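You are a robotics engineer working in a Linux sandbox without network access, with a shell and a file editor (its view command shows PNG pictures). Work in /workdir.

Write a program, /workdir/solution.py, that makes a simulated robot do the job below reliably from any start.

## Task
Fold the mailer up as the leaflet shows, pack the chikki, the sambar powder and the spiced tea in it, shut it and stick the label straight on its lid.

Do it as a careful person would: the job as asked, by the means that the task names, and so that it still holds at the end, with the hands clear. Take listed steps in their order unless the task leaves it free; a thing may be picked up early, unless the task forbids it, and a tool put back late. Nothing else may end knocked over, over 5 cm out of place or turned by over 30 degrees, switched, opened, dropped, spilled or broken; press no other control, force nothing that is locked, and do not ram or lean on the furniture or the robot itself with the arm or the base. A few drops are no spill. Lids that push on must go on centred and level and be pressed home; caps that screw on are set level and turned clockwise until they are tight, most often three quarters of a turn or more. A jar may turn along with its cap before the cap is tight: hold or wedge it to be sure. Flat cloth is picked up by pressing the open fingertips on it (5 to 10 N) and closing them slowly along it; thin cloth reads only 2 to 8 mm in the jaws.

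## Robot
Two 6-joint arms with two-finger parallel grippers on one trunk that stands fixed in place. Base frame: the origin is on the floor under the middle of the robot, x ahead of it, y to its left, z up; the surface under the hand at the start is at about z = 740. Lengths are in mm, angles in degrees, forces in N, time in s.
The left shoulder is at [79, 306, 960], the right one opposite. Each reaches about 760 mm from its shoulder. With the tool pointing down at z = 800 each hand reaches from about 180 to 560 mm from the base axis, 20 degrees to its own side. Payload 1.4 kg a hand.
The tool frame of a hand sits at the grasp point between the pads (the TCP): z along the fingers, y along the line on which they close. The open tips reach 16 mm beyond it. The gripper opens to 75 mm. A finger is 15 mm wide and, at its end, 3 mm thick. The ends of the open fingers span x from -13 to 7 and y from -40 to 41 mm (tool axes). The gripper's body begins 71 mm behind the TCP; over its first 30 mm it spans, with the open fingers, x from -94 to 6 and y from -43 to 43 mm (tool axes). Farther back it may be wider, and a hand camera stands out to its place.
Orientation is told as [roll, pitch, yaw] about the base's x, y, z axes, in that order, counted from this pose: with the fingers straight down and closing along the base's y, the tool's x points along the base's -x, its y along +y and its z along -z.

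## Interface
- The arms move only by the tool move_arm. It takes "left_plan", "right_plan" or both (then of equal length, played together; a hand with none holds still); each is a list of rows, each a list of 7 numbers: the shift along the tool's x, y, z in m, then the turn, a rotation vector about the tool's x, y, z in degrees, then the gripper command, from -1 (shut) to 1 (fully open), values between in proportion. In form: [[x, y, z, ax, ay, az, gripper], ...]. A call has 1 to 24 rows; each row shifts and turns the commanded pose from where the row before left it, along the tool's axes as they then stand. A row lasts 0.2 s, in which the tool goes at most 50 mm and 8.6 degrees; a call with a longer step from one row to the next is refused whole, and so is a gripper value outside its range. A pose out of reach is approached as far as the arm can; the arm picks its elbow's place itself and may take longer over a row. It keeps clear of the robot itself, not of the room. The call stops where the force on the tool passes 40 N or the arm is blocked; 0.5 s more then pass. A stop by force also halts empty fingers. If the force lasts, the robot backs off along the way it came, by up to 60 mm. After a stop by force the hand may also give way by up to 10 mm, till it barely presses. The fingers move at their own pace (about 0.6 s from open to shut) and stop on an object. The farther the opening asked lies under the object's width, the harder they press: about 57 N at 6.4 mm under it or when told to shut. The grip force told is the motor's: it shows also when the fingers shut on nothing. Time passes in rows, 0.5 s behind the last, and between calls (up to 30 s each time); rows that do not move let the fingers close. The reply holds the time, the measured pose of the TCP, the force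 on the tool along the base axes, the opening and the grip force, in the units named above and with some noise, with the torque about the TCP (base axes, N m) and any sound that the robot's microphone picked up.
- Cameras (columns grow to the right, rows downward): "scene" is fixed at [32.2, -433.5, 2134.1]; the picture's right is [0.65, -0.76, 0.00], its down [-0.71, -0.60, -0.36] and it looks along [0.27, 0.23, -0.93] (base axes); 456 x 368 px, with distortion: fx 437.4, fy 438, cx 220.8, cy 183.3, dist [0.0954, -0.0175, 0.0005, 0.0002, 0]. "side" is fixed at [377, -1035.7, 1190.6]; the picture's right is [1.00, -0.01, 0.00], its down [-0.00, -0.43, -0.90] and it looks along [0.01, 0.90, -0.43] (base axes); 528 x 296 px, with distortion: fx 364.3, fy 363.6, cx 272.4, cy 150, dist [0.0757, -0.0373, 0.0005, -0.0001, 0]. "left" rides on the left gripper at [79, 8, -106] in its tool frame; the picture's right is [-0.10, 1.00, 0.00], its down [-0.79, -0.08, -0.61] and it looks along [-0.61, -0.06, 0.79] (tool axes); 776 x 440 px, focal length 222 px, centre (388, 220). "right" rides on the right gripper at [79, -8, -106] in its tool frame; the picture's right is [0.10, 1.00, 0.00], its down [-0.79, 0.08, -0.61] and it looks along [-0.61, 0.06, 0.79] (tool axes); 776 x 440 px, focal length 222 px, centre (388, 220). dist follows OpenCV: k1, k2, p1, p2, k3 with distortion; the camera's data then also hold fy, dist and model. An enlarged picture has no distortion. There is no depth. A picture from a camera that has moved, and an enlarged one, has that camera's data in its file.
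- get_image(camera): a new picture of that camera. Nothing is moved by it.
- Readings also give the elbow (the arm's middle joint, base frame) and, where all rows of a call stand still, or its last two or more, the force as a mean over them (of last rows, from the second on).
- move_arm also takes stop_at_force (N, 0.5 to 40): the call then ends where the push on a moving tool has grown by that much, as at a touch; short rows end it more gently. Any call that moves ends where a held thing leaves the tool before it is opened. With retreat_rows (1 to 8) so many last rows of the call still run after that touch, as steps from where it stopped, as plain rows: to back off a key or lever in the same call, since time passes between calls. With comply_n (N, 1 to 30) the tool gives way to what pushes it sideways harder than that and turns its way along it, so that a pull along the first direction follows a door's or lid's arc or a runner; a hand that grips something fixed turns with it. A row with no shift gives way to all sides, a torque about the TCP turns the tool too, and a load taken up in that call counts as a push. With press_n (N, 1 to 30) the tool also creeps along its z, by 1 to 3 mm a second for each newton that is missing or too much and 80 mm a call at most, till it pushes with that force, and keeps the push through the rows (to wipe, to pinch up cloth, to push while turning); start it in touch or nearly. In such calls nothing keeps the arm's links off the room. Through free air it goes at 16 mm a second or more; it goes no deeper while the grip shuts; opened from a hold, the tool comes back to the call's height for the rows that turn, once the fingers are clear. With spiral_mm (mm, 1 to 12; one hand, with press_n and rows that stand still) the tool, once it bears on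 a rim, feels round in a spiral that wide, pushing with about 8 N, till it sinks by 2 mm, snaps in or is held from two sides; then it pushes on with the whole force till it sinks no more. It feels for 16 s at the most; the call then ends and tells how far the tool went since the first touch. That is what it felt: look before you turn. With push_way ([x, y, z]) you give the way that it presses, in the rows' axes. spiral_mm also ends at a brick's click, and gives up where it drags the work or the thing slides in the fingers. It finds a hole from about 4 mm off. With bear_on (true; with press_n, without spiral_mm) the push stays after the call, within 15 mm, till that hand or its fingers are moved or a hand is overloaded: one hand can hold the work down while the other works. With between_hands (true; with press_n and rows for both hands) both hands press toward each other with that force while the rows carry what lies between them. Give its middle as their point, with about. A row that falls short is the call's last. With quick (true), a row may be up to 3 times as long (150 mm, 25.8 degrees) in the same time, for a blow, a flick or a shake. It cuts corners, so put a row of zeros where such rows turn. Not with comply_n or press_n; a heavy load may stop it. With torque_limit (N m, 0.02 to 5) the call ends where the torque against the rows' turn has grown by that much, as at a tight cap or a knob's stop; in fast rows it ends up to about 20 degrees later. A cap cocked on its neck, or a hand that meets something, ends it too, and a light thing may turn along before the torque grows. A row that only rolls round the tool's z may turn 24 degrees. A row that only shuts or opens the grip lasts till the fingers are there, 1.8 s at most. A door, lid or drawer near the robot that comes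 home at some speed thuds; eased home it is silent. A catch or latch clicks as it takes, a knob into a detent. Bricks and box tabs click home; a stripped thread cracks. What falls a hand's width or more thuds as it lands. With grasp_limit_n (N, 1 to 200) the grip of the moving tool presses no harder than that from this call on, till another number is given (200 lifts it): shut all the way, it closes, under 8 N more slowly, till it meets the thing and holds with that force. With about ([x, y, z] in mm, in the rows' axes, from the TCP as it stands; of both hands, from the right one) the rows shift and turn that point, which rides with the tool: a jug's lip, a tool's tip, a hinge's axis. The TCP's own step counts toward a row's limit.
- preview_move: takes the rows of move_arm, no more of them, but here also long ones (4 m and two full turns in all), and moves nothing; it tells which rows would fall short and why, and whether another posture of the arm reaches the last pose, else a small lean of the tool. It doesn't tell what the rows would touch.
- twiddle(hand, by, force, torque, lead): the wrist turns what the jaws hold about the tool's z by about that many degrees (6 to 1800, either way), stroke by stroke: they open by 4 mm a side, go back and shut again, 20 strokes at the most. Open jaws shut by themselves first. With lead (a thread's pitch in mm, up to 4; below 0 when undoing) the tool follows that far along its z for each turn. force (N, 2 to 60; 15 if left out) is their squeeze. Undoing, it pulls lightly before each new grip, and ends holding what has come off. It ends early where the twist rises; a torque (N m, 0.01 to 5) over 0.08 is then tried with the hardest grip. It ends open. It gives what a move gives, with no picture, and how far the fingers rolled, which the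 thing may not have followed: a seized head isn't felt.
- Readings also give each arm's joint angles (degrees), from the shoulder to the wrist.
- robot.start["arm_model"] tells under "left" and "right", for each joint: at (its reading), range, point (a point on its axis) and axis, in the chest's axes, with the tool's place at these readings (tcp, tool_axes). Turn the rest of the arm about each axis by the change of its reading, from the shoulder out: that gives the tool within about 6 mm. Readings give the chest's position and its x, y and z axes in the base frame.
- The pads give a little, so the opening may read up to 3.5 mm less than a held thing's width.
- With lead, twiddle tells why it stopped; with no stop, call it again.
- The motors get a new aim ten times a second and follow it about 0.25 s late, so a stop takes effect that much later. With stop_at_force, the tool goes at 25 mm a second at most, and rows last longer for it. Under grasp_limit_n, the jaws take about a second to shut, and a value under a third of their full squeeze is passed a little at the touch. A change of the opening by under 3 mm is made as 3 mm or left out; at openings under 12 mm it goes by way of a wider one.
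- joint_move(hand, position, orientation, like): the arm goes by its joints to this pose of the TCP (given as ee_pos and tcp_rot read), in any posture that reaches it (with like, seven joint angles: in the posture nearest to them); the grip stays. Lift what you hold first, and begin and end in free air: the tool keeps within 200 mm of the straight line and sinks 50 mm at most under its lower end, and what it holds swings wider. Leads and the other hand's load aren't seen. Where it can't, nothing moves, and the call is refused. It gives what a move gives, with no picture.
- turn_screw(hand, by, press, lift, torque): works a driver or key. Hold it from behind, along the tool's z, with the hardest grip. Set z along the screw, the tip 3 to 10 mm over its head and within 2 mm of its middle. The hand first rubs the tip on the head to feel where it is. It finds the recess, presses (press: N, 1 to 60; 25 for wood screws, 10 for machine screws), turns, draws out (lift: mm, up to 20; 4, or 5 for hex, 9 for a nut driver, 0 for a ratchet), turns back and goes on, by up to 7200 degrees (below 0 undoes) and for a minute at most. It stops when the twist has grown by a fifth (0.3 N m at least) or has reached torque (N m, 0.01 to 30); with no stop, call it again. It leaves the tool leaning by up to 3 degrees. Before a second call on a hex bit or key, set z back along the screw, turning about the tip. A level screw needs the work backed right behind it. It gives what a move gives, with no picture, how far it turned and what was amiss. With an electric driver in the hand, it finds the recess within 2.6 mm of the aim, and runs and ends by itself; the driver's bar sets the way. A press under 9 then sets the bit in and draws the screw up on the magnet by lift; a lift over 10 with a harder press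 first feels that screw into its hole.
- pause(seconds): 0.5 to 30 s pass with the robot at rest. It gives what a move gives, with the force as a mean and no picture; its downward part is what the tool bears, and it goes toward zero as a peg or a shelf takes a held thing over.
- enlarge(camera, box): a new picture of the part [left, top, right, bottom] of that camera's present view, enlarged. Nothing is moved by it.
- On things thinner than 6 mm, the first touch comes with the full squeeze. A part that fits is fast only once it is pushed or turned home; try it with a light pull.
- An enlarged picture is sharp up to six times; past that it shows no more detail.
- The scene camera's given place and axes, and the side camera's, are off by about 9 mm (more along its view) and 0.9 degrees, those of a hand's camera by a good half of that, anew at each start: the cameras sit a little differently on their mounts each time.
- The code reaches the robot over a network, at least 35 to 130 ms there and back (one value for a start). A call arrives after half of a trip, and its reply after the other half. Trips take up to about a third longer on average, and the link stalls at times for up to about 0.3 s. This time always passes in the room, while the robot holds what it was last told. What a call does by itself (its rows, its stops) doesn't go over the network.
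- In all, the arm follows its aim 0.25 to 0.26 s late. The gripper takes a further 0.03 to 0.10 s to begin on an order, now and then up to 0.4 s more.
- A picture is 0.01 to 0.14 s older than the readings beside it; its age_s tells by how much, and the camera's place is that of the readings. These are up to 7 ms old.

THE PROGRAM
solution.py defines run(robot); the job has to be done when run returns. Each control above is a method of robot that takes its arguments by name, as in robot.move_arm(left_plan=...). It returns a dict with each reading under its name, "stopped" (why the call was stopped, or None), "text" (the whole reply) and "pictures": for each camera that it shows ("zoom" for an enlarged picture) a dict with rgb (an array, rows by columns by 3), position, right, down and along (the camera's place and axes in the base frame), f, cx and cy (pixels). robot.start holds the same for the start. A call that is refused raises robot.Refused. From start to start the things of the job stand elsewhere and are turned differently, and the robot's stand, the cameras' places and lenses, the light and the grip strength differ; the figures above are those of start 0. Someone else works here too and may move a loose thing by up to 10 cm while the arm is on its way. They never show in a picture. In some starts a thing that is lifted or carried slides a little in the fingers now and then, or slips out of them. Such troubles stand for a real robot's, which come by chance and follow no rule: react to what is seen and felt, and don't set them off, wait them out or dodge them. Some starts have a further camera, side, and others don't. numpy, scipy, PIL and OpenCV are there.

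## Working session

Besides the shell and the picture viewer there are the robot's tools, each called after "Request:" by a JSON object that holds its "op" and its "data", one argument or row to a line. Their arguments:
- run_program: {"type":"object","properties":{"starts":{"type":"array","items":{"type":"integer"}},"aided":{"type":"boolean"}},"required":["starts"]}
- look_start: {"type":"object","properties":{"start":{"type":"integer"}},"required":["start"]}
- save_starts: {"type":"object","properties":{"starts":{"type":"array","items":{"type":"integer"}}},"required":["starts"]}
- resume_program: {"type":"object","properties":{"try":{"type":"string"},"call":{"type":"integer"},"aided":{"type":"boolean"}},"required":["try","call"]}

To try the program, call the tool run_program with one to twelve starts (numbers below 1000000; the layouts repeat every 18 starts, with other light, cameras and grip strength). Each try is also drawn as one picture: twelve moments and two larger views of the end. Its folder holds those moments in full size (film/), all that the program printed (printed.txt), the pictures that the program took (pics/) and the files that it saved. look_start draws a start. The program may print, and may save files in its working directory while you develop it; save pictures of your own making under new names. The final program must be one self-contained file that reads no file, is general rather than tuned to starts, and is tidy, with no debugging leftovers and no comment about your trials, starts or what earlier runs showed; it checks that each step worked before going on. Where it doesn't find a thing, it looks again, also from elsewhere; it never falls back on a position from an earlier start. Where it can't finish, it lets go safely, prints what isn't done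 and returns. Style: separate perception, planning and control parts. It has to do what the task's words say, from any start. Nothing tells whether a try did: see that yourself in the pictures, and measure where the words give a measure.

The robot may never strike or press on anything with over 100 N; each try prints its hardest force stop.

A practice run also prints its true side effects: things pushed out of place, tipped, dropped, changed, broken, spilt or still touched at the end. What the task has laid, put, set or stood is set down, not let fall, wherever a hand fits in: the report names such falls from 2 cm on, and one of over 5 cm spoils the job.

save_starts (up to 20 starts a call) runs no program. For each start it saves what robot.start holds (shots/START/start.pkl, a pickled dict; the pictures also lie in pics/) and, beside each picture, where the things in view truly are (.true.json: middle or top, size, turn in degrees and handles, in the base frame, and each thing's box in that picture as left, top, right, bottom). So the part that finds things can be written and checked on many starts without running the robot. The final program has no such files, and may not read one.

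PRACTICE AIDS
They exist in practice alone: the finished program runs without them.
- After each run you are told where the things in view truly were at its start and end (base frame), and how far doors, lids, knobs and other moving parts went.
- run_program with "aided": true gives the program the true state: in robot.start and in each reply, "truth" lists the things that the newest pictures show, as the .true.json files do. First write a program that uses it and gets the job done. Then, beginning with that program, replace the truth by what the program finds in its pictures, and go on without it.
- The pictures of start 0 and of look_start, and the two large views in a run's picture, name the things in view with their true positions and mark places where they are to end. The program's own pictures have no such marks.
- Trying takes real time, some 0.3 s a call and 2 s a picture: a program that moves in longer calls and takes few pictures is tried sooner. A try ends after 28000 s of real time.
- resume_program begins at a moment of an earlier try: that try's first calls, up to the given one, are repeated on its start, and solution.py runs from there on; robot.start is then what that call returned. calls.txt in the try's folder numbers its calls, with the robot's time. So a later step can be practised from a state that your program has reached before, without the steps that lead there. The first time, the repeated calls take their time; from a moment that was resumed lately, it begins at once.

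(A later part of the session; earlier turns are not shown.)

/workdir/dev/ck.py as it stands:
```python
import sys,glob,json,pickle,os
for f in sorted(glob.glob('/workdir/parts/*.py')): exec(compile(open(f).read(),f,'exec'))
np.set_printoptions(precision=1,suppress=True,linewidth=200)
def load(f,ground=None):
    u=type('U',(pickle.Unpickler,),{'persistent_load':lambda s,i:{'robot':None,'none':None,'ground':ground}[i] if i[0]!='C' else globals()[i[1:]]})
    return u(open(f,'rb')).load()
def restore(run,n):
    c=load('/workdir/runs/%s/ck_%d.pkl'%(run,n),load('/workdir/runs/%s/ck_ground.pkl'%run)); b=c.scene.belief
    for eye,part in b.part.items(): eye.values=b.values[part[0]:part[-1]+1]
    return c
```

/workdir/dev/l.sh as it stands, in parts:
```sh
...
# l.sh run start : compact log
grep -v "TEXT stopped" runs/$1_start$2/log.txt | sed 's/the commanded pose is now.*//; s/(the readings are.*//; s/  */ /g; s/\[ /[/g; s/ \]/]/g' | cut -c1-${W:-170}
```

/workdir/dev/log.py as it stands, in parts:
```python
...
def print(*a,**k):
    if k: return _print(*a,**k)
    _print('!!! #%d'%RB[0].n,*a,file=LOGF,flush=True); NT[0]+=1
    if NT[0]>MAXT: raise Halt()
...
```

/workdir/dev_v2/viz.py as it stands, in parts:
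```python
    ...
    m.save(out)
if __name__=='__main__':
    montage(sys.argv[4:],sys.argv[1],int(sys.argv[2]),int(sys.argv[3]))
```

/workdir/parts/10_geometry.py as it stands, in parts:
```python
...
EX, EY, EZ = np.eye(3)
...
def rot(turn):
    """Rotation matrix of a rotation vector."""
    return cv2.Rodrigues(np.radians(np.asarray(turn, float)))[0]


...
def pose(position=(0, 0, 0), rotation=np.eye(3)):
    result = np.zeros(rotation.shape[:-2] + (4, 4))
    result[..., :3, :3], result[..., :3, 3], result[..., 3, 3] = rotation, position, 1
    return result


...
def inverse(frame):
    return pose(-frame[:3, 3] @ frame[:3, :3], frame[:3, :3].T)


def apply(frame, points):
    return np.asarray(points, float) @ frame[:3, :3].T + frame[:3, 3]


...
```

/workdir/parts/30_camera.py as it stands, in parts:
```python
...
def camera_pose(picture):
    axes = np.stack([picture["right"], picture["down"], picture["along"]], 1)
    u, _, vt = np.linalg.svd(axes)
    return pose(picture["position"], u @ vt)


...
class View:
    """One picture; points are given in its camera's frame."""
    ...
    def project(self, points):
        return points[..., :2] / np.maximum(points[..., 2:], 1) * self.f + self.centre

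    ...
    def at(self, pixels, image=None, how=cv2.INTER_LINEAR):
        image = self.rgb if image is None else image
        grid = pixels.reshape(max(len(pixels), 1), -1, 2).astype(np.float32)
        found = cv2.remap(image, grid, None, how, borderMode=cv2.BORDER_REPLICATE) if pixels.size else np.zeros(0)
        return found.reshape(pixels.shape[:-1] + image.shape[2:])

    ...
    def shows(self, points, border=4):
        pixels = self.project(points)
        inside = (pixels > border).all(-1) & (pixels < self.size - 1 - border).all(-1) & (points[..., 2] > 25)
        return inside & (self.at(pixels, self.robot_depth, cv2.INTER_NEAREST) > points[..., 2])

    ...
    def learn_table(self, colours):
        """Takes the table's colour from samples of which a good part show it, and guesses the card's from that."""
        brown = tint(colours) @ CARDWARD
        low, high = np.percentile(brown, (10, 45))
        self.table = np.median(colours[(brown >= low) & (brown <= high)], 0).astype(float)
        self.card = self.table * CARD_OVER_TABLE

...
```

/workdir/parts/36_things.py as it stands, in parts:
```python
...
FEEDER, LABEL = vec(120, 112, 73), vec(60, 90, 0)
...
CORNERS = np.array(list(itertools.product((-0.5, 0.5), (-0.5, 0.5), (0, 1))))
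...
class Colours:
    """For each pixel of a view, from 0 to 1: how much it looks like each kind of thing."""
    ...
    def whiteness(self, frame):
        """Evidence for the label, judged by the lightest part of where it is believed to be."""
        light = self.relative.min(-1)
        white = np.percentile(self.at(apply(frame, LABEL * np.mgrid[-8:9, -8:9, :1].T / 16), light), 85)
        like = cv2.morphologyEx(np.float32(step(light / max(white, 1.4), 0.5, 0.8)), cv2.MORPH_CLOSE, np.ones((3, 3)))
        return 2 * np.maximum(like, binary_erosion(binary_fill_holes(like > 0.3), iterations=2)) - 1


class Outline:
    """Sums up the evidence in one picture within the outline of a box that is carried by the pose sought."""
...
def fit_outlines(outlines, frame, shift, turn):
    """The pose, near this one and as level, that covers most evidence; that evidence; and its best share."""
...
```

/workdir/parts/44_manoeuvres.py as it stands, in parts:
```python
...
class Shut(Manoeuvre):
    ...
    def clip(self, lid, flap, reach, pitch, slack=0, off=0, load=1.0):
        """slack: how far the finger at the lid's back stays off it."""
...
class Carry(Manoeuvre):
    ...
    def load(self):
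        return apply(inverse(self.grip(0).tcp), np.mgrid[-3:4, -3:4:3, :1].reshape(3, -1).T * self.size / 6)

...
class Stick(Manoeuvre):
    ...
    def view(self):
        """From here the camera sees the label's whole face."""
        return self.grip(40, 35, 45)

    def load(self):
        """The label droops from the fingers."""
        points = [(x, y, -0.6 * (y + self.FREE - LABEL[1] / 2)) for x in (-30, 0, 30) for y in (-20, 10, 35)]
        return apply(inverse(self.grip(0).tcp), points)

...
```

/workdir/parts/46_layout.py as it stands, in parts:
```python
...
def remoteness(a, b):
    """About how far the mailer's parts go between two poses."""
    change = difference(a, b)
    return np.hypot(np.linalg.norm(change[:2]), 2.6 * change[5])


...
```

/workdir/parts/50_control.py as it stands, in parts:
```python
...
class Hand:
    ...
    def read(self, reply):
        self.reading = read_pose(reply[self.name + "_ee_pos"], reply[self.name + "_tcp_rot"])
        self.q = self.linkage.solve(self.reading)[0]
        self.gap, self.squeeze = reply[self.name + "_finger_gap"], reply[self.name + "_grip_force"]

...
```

View /workdir/viz/m.png

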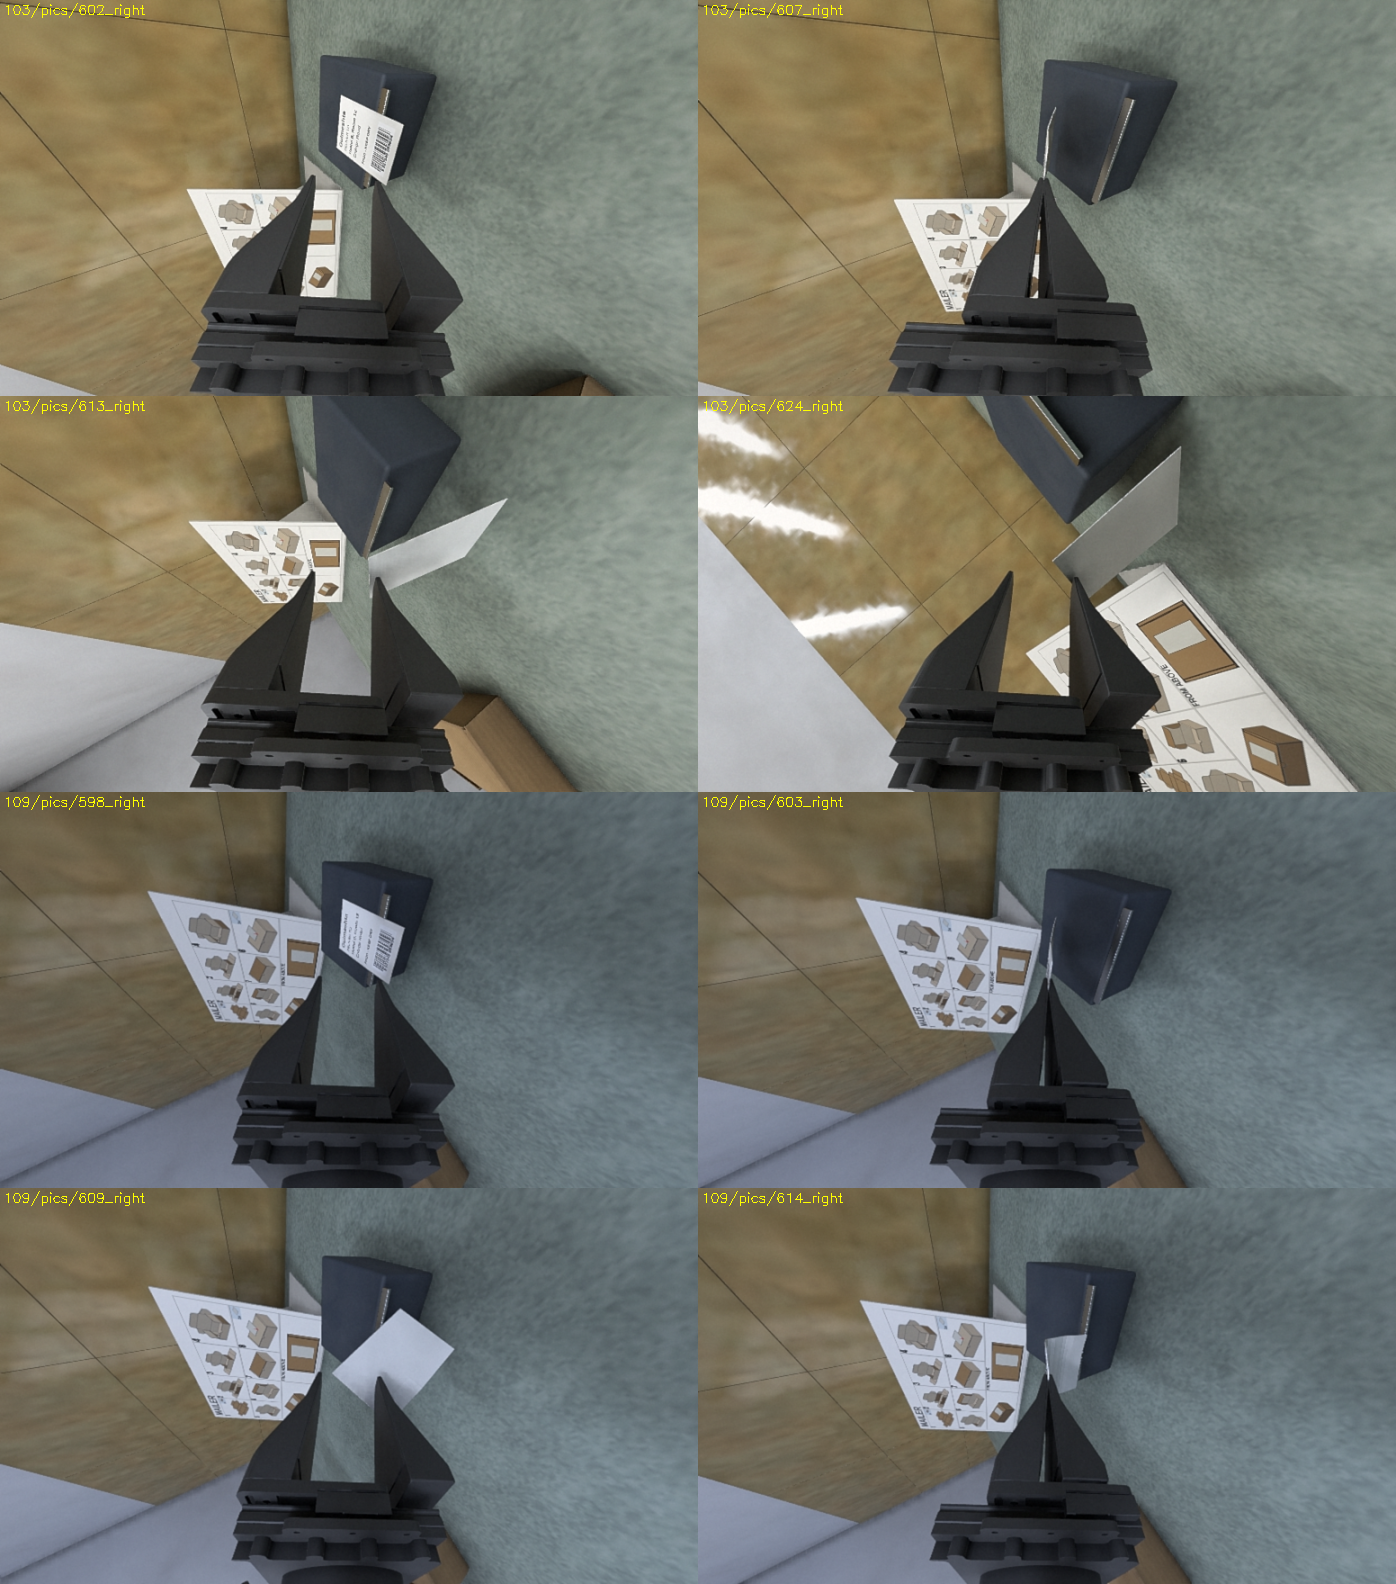

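```bash
cd /workdir && sed -n 1,110p parts/30_camera.py; sed -n 1,42p parts/38_scene.py; grep -n "def look" -B1 -A22 parts/38_scene.py;  grep -n "def snap" -A14 parts/38_scene.py; ls runs/098_start103 runs/098_start103/pics | head -20; cat runs/098_start103/pics/602_right.json
```

```text
# ============================================================================
# Perception: pictures
# ============================================================================

CARD_OVER_TABLE = np.exp(vec(0.3, 0.08, -0.11))


def camera_pose(picture):
    axes = np.stack([picture["right"], picture["down"], picture["along"]], 1)
    u, _, vt = np.linalg.svd(axes)
    return pose(picture["position"], u @ vt)


def tint(colours):
    logs = np.log(np.asarray(colours, np.float32) + 4)
    return logs[..., :2] - logs[..., 1:]


CARDWARD = unit(-np.diff(np.log(CARD_OVER_TABLE)))


class View:
    """One picture; points are given in its camera's frame."""

    def __init__(self, picture):
        self.rgb = cv2.GaussianBlur(picture["rgb"].astype(np.float32), (0, 0), 0.6)
        self.f, self.centre = picture["f"], vec(picture["cx"], picture["cy"]) - 0.5
        self.size = vec(*self.rgb.shape[1::-1])
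        self.robot_depth = np.full(self.rgb.shape[:2], 1e4, np.float32)
        self.table = self.card = None

    def project(self, points):
        return points[..., :2] / np.maximum(points[..., 2:], 1) * self.f + self.centre

    def rays(self, pixels):
        return np.concatenate([(pixels - self.centre) / self.f, np.ones_like(pixels[..., :1])], -1)

    def at(self, pixels, image=None, how=cv2.INTER_LINEAR):
        image = self.rgb if image is None else image
        grid = pixels.reshape(max(len(pixels), 1), -1, 2).astype(np.float32)
        found = cv2.remap(image, grid, None, how, borderMode=cv2.BORDER_REPLICATE) if pixels.size else np.zeros(0)
        return found.reshape(pixels.shape[:-1] + image.shape[2:])

    def hide(self, centres, radii):
        """Marks what these balls of the robot cover."""
        for index in np.argsort(-centres[:, 2]):
            centre, radius = centres[index], radii[index] + 2
            if centre[2] > radius + 15:
                pixel = self.project(centre)
                width = radius * self.f / centre[2]
                axes = int(width * np.linalg.norm(centre) / centre[2] + 2), int(width + 2)
                if np.abs(pixel).max() < 5000:
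                    cv2.ellipse(self.robot_depth, (int(pixel[0]), int(pixel[1])), axes, heading(centre), 0, 360,
                                float(centre[2] - radius), -1)

    def shows(self, points, border=4):
        pixels = self.project(points)
        inside = (pixels > border).all(-1) & (pixels < self.size - 1 - border).all(-1) & (points[..., 2] > 25)
        return inside & (self.at(pixels, self.robot_depth, cv2.INTER_NEAREST) > points[..., 2])

    def cardness(self, colours):
        """From 0 to 1: how much colours look like the card, lit or shaded."""
        off, way = tint(colours) - tint(self.card), CARDWARD
        along, across = off @ way, off @ vec(-way[1], way[0])
        return (step(along, -0.2, -0.09) * step(along, 0.6, 0.4) * step(np.abs(across), 0.26, 0.13)
                * step(colours.sum(-1) / self.card.sum(), 0.1, 0.25))

    def learn_table(self, colours):
        """Takes the table's colour from samples of which a good part show it, and guesses the card's from that."""
        brown = tint(colours) @ CARDWARD
        low, high = np.percentile(brown, (10, 45))
        self.table = np.median(colours[(brown >= low) & (brown <= high)], 0).astype(float)
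        self.card = self.table * CARD_OVER_TABLE

    def learn_card(self, colours):
        """Takes the card's colour from samples that are mostly of card."""
        for _ in range(2):
            chosen = colours[self.cardness(colours) > 0.3]
            if len(chosen) > 20:
                bright = chosen.sum(1) >= np.percentile(chosen.sum(1), 40)
                self.card = np.median(chosen[bright], 0).astype(float)

    def edges(self, pixels, normals, reach, bare, count=4):
        """Offsets and strengths of the places along each normal where card ends; bare: no card lies beyond."""
        offsets = np.arange(-2 * int(reach) - 6, 2 * int(reach) + 7) / 2
        line = pixels[:, None] + normals[:, None] * offsets[:, None]
        beside = (normals[:, ::-1] * (1.4, -1.4))[:, None]
        colours = (self.at(line - beside) + self.at(line) + self.at(line + beside)) / 3
        relative = colours / self.card
        shade, hue = relative.mean(-1), 1.5 * (relative[..., 0] - relative[..., 2])
        fall, change = shade[:, 3:-7] - shade[:, 7:-3], hue[:, 3:-7] - hue[:, 7:-3]
        size = np.hypot(fall, np.maximum(change, 0))
        before, middle, after = size[:, :-2], size[:, 1:-1], size[:, 2:]
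        within, beyond = colours[:, 1:-11], colours[:, 11:-1]
        strength = ((middle > before) & (middle >= after)) * self.cardness(within)
        strength *= step(middle / (shade[:, 1:-11] + 0.3), 0.06, 0.22)
        unchanged = self.cardness(beyond) * step(fall[:, 1:-1] / (shade[:, 1:-11] + 0.3), 0.25, 0.05)
        strength *= 1 - unchanged * np.where(bare, 0.85, 0.3)[:, None]
        place = offsets[6:-6] + 0.25 * (after - before) / np.maximum(2 * middle - before - after, 1e-6).clip(
            np.abs(after - before))
        best = np.argsort(-strength * (1 - 0.5 * np.abs(offsets[6:-6]) / reach), 1)[:, :count]
        return np.take_along_axis(place, best, 1), np.take_along_axis(strength, best, 1)



# ============================================================================
# Perception: the whole scene, kept up to date by looks
# ============================================================================

class Shot:
    """A picture of a hand's camera, with the arm's posture at the time."""

    def __init__(self, picture, hand):
        self.view, self.hand = View(picture), hand
        self.q = hand.linkage.solve(camera_pose(picture) @ inverse(hand.errors.mount))[0]

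    def camera(self):
        return self.hand.errors.true_tcp(self.q) @ self.hand.errors.true_mount()

    def colours(self):
        return Colours(self.view, self.camera())


class Scene:
    """The mailer's pose and crease angles, the other things, and the arms' own errors."""

    def __init__(self, robot, hands):
        self.robot, self.hands = robot, hands
        self.belief = Belief([hand.errors for hand in hands])
        self.frame, self.angles, self.palettes = np.eye(4), {}, {}
        self.ground = self.feeder = self.leaflet = self.label = None
        self.surveyed, self.label_margin = False, 10
        self.cartons, self.packed = {}, set()  # the blocks of those on the table; the names of those in the box
        self.doubts = {}  # for each side wall whose tabs weren't heard to click, the shape that it may spring to
        self.place_mailer(pose((400, 40, 740), rot(EZ * -90)), 300, 90)

    def fixed(self):
        """The blocks that stay where they are: the feeder with its label's free end, then the leaflet."""
        if self.feeder is None:
            return []
        size = FEEDER + (4, 34, 4) + self.label_margin * vec(0.6, 1, 0.8)
        feeder = Block(self.feeder @ pose((0, -15 - self.label_margin / 2, 0)), size)
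        return [feeder, self.leaflet] if self.leaflet else [feeder]

    def blocks(self, but=None):
160-
161:    def look(self, hand, guesses=()):
162-        """Brings all up to date from a hand's camera; tells as fit does."""
163-        self.shot = shot = self.snap(hand)
164-        self.belief.loosen(0.3, 0.1, 1.2)
165-        both = [{**self.doubts[1], **self.doubts[-1], "back": 72}] if len(self.doubts) > 1 else []
166-        found = self.fit(shot, [*guesses, *self.doubts.values(), *both])
167-        if self.ground is not None:
168-            self.watch_things(shot.colours())
169-        return found
170-
171-    def learn_fingertips(self, hand, shots):
172-        """Sets a camera's place on its hand right by where the open fingertips show."""
173-        view, tips = shots[0].view, [(5.7, side * 39.5, 16) for side in SIDES]
174-
175-        def pixels():
176-            return view.project(apply(inverse(hand.errors.true_mount()), tips)).ravel()
177-
178-        seen = find_fingertips([shot.view for shot in shots], pixels().reshape(2, 2)).ravel()
179-        off = (seen - pixels()).reshape(2, 2)
180-        if np.abs(off[0] - off[1]).max() < 9:
181-            self.belief.observe(pixels, seen, 0.7, self.belief.part[hand.errors][Errors.MOUNT])
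182-            self.publish()
183-
79:    def snap(self, hand):
80-        shot = Shot(self.robot.get_image(camera=hand.name)["pictures"][hand.name], hand)
81-        view, hand.q = shot.view, shot.q
82-        self.belief.new_posture(hand.errors, shot.q)
83-        into_view = inverse(shot.camera())
84-        for each in self.hands:
85-            view.hide(apply(into_view, each.balls()), RADII)
86-        if hand in self.palettes:
87-            view.table, view.card = self.palettes[hand]
88-        else:
89-            seen = apply(into_view, np.mgrid[300:600:8, -450:450:8, 740:741].reshape(3, -1).T)
90-            view.learn_table(view.at(view.project(seen[view.shows(seen)])))
91-        return shot
92-
93-    # ---- the mailer
runs/098_start103:
calls.txt
film
film.png
pics
printed.txt
solution.py

runs/098_start103/pics:
000_left.json
000_left.png
000_right.json
000_right.png
000_scene.json
000_scene.png
000_side.json
000_side.png
003_left.json
003_left.png
004_right.json
{"position": [513.3, -295.2, 947.6], "right": [-0.5749, -0.0209, -0.8179], "down": [-0.5142, 0.7869, 0.3414], "along": [0.6365, 0.6168, -0.4632], "f": 221.6, "cx": 388.0, "cy": 220.0, "age_s": 0.034}
```

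```bash
cd /workdir && cat > dev/labelchk.py <<'E'
exec(open('dev/shots.py').read())
L98={100:(545,-311,-74),101:(531,-184,-98),102:(530,-211,-99),103:(672,-215,-94),104:(422,-241,-110),105:(679,-191,-108),106:(495,-246,-94),107:(502,-132,-121),108:(577,-318,-78),109:(601,-313,-73),110:(540,-245,-72),111:(561,-347,-82)}
cases=[]
for s,(x,y,a) in L98.items(): cases.append((f'098_start{s}',pose((x,y,815),rot(EZ*a))))
for r in sorted(glob.glob('runs/096_*')):
    m=re.search(r'label [\d.]+ \S+ \S+ \S+ label T\((\S+) (\S+) (\S+) y(\S+)',open(r+'/log.txt').read())
    if m: cases.append((r[5:],pose([float(m[i]) for i in (1,2,3)],rot(EZ*float(m[4])))))
def pic(f):
    p=json.load(open(f)); p['rgb']=cv2.imread(f[:-4]+'png')[...,::-1]; return p
def sights(run,label):
    fs=sorted(f for f in glob.glob(f'runs/{run}/pics/*.json') if 'true' not in f and '/000_' not in f)
    calls=[l.split() for l in open(f'runs/{run}/calls.txt') if l[0].isdigit()]
    idx=[i for i,c in enumerate(calls) if c[3]=='get_image']; assert len(idx)==len(fs),(len(idx),len(fs))
    t=[float(c[1]) for c in calls]
    for k in range(len(fs)-25 if len(fs)>25 else 0,len(fs)-1):
        if idx[k+1]-idx[k]==5 and np.linalg.norm(np.array(json.load(open(fs[k]))['position'])-label[:3,3])<260 and np.linalg.norm(np.array(json.load(open(fs[k+1]))['position'])-json.load(open(fs[k]))['position'])<80 and np.linalg.norm(np.array(json.load(open(fs[k]))['along'])-json.load(open(fs[k+1]))['along'])<0.1 and k>len(fs)-14-8*('103' in run or '109' in run): break
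    else: return None
    name=fs[k].split('_')[-1][:-5]; p0=pic([f for f in fs if name in f][0]); v0=View(p0)
    seen=apply(inverse(camera_pose(p0)),np.mgrid[300:600:8,-450:450:8,740:741].reshape(3,-1).T); v0.learn_table(v0.at(v0.project(seen[v0.shows(seen)])))
    out=[]
    for f in fs[k:k+2]:
        p=pic(f); v=View(p); v.table,v.card=v0.table,v0.card; out.append(Colours(v,camera_pose(p)))
    return out,fs[k]
def fl(sight,frame,shift=6,turn=5):
    found,_,share=fit_outlines([Outline(sight,sight.whiteness(frame),LABEL)],frame,shift,turn); return found,share
if __name__=='__main__':
  tiles=[]
  for run,label in cases:
    r=sights(run,label)
    if not r: print(run,'none'); continue
    (a,b),f=r; F,s0=fl(a,label,8,5); G,s1=fl(b,F)
    pts=apply(F,np.mgrid[-22:23:4,-10:39:4,:1].reshape(3,-1).T)
    def dark(c):
        seen=c.at(pts,np.ones_like(c.light))>0.5
        return (c.at(pts,c.like['feeder'])[seen].mean(), c.at(pts,c.like['paper'])[seen].mean(), np.median(c.at(pts,c.relative.min(-1))[seen]))
    print(run,f[-14:],'before %.2f off %.0f | after %.2f off %.0f |'%(s0,remoteness(F,label),s1,remoteness(G,F)),'feeder/paper/light before %.2f %.2f %.2f'%dark(a),' after %.2f %.2f %.2f'%dark(b))
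    im=np.clip(b.view.rgb,0,255).astype(np.uint8).copy()
    for H,col in ((F,(0,255,0)),(G,(255,0,0))):
        cv2.polylines(im,[np.int32(b.view.project(apply(inverse(b.camera)@H,CORNERS[[0,2,6,4]]*LABEL)))],True,col,1)
    im=im[20:280,240:520].copy(); cv2.putText(im,run,(3,14),0,0.45,(255,255,0),1); tiles.append(im)
  while len(tiles)%6: tiles.append(tiles[0]*0)
  cv2.imwrite('viz/m.png',np.vstack([np.hstack(tiles[i:i+6]) for i in range(0,len(tiles),6)])[...,::-1])
E
python3 dev/labelchk.py
```

```text
098_start100 575_right.json before 0.98 off 6 | after -0.02 off 42 | feeder/paper/light before 0.00 1.00 2.07  after 1.00 0.00 0.38
098_start101 682_right.json before 0.98 off 22 | after 1.00 off 29 | feeder/paper/light before 0.00 0.91 1.77  after 0.99 0.00 0.37
098_start102 660_right.json before 0.90 off 3 | after -0.96 off 36 | feeder/paper/light before 0.00 0.95 1.66  after 1.00 0.00 0.30
098_start103 602_right.json before 0.99 off 1 | after 1.00 off 39 | feeder/paper/light before 0.00 0.93 1.66  after 1.00 0.00 0.36
098_start104 777_right.json before 0.99 off 7 | after -0.98 off 35 | feeder/paper/light before 0.00 1.00 1.85  after 0.98 0.00 0.42
098_start105 571_right.json before 0.61 off 20 | after -0.50 off 36 | feeder/paper/light before 0.16 0.79 1.60  after 0.98 0.00 0.35
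098_start106 617_right.json before 1.00 off 5 | after -0.10 off 44 | feeder/paper/light before 0.00 0.94 1.76  after 0.99 0.00 0.40
098_start107 713_right.json before 0.98 off 11 | after 1.01 off 38 | feeder/paper/light before 0.00 1.00 1.99  after 0.94 0.00 0.41
098_start108 569_right.json before 0.99 off 4 | after -0.09 off 42 | feeder/paper/light before 0.00 0.99 1.73  after 1.00 0.00 0.41
098_start109 598_right.json before 0.98 off 9 | after 1.00 off 29 | feeder/paper/light before 0.00 0.99 1.85  after 1.00 0.00 0.42
098_start110 636_right.json before 0.98 off 10 | after -0.45 off 34 | feeder/paper/light before 0.00 0.91 1.74  after 1.00 0.00 0.34
098_start111 571_right.json before 0.99 off 14 | after -0.52 off 35 | feeder/paper/light before 0.00 0.97 1.62  after 1.00 0.00 0.39
096_start54 581_right.json before 0.99 off 6 | after -0.09 off 38 | feeder/paper/light before 0.00 0.91 1.78  after 0.99 0.00 0.38
096_start55 561_right.json before 0.99 off 12 | after 0.03 off 43 | feeder/paper/light before 0.00 0.94 1.92  after 1.00 0.00 0.41
096_start57 571_right.json before 0.98 off 6 | after -0.03 off 45 | feeder/paper/light before 0.00 0.99 1.71  after 0.99 0.00 0.36
096_start59 641_right.json before 0.53 off 17 | after 0.03 off 36 | feeder/paper/light before 0.29 0.59 1.61  after 1.00 0.00 0.40
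096_start60 none
096_start61 641_right.json before 0.77 off 10 | after 0.09 off 35 | feeder/paper/light before 0.02 0.83 1.67  after 0.96 0.00 0.33
096_start62 539_right.json before 0.99 off 13 | after 1.02 off 33 | feeder/paper/light before 0.00 1.00 2.09  after 1.00 0.00 0.41
096_start63 /639_left.json before 0.87 off 4 | after -0.27 off 41 | feeder/paper/light before 0.00 0.82 1.42  after 0.98 0.00 0.40
096_start66 645_right.json before 0.79 off 3 | after 1.00 off 35 | feeder/paper/light before 0.00 1.00 1.79  after 0.95 0.00 0.36
096_start70 613_right.json before 1.01 off 12 | after -0.36 off 35 | feeder/paper/light before 0.00 1.00 2.01  after 0.97 0.00 0.37
```

View /workdir/viz/m.png

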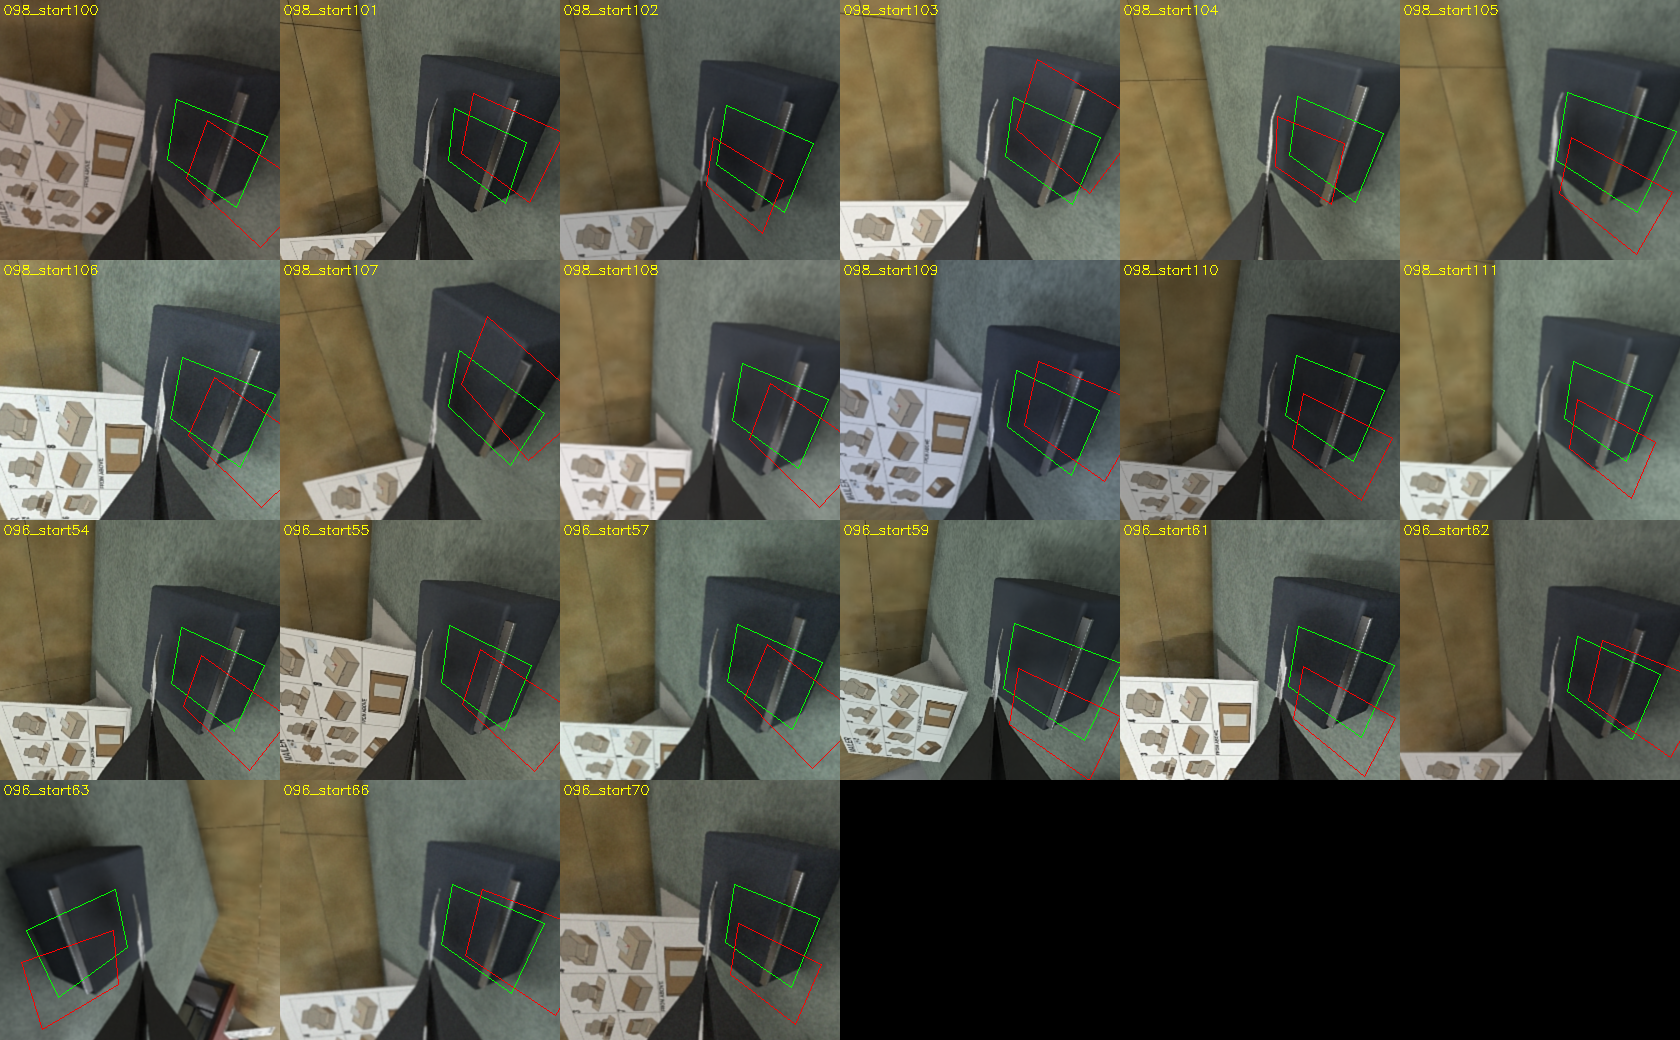

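```bash
cd /workdir && cat > /tmp/l2.py <<'E'
__name__='x'
exec(open('dev/labelchk.py').read())
tiles=[]
for run,label in cases:
    r=sights(run,label)
    if not r: continue
    (a,b),f=r; F,s0=fl(a,label,8,5)
    ev=a.whiteness(label)
    im=np.repeat(np.uint8((ev+1)*100)[...,None],3,2); im=np.uint8(im*0.75+0.25*np.clip(a.view.rgb,0,255))
    cv2.polylines(im,[np.int32(a.view.project(apply(inverse(a.camera)@F,CORNERS[[0,2,6,4]]*LABEL)))],True,(0,255,0),1)
    im=im[20:280,240:520].copy(); cv2.putText(im,run,(3,14),0,0.45,(255,255,0),1); tiles.append(im)
while len(tiles)%6: tiles.append(tiles[0]*0)
cv2.imwrite('viz/m.png',np.vstack([np.hstack(tiles[i:i+6]) for i in range(0,len(tiles),6)])[...,::-1])
E
python3 /tmp/l2.py; grep -h "    label" runs/096_*/log.txt
```

```text
    label 0.98 (566 -322 -78) label T(577 -318 815 y-78 t0)
    label -0.05 (530 -317 -87) label T(582 -317 866 y-78 t41)
    label 1.00 (364 -20 -89) label T(374 -17 804 y-89 t2)
    label 0.98 (602 -301 -72) label T(601 -313 815 y-73 t0)
    label -0.05 (565 -300 -81) label T(609 -310 862 y-73 t42)
    label 1.00 (359 -8 -96) label T(366 -16 804 y-97 t2)
    label 0.95 (558 -360 -83) label T(561 -347 815 y-82 t0)
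    label -0.03 (522 -352 -93) label T(569 -345 863 y-81 t41)
    label 1.01 (369 -2 -92) label T(363 4 804 y-89 t2)
    label 0.98 (557 -150 -63) label T(550 -161 815 y-65 t0)
    label -0.25 (528 -129 -63) label T(555 -158 869 y-65 t41)
    label 1.01 (363 -19 -93) label T(358 -25 804 y-94 t2)
    label 0.97 (423 -295 -81) label T(417 -302 815 y-82 t0)
    label -0.02 (387 -290 -89) label T(421 -301 864 y-81 t50)
    label 0.03 (385 -293 -86) label T(373 -18 804 y-95 t2)
    label -0.68 (474 -278 94) label T(373 -18 804 y-95 t2)
    label 0.95 (572 -182 -85) label T(569 -173 815 y-84 t0)
    label -0.14 (556 -150 -81) label T(577 -173 863 y-84 t41)
    label 1.00 (369 -9 -92) label T(361 -4 804 y-91 t2)
    label 0.98 (547 -394 -90) label T(551 -395 815 y-90 t0)
    label 1.00 (526 -415 -98) label T(556 -395 866 y-90 t41)
    label 1.00 (368 -2 -91) label T(373 -4 804 y-91 t2)
    label 0.97 (592 -64 -126) label T(595 -59 815 y-125 t0)
    label -0.55 (576 -94 -141) label T(602 -65 865 y-125 t41)
    label 1.00 (361 -14 -100) label T(363 -11 804 y-99 t2)
    label 0.96 (537 -207 -98) label T(530 -211 815 y-99 t0)
    label 1.00 (513 -226 -107) label T(535 -212 865 y-99 t41)
    label 1.01 (360 9 -94) label T(352 7 804 y-94 t2)
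    label 1.00 (487 -237 -93) label T(495 -246 815 y-94 t0)
    label -0.49 (474 -206 -90) label T(502 -246 865 y-94 t41)
    label 0.99 (354 -6 -89) label T(367 -10 804 y-90 t2)
```

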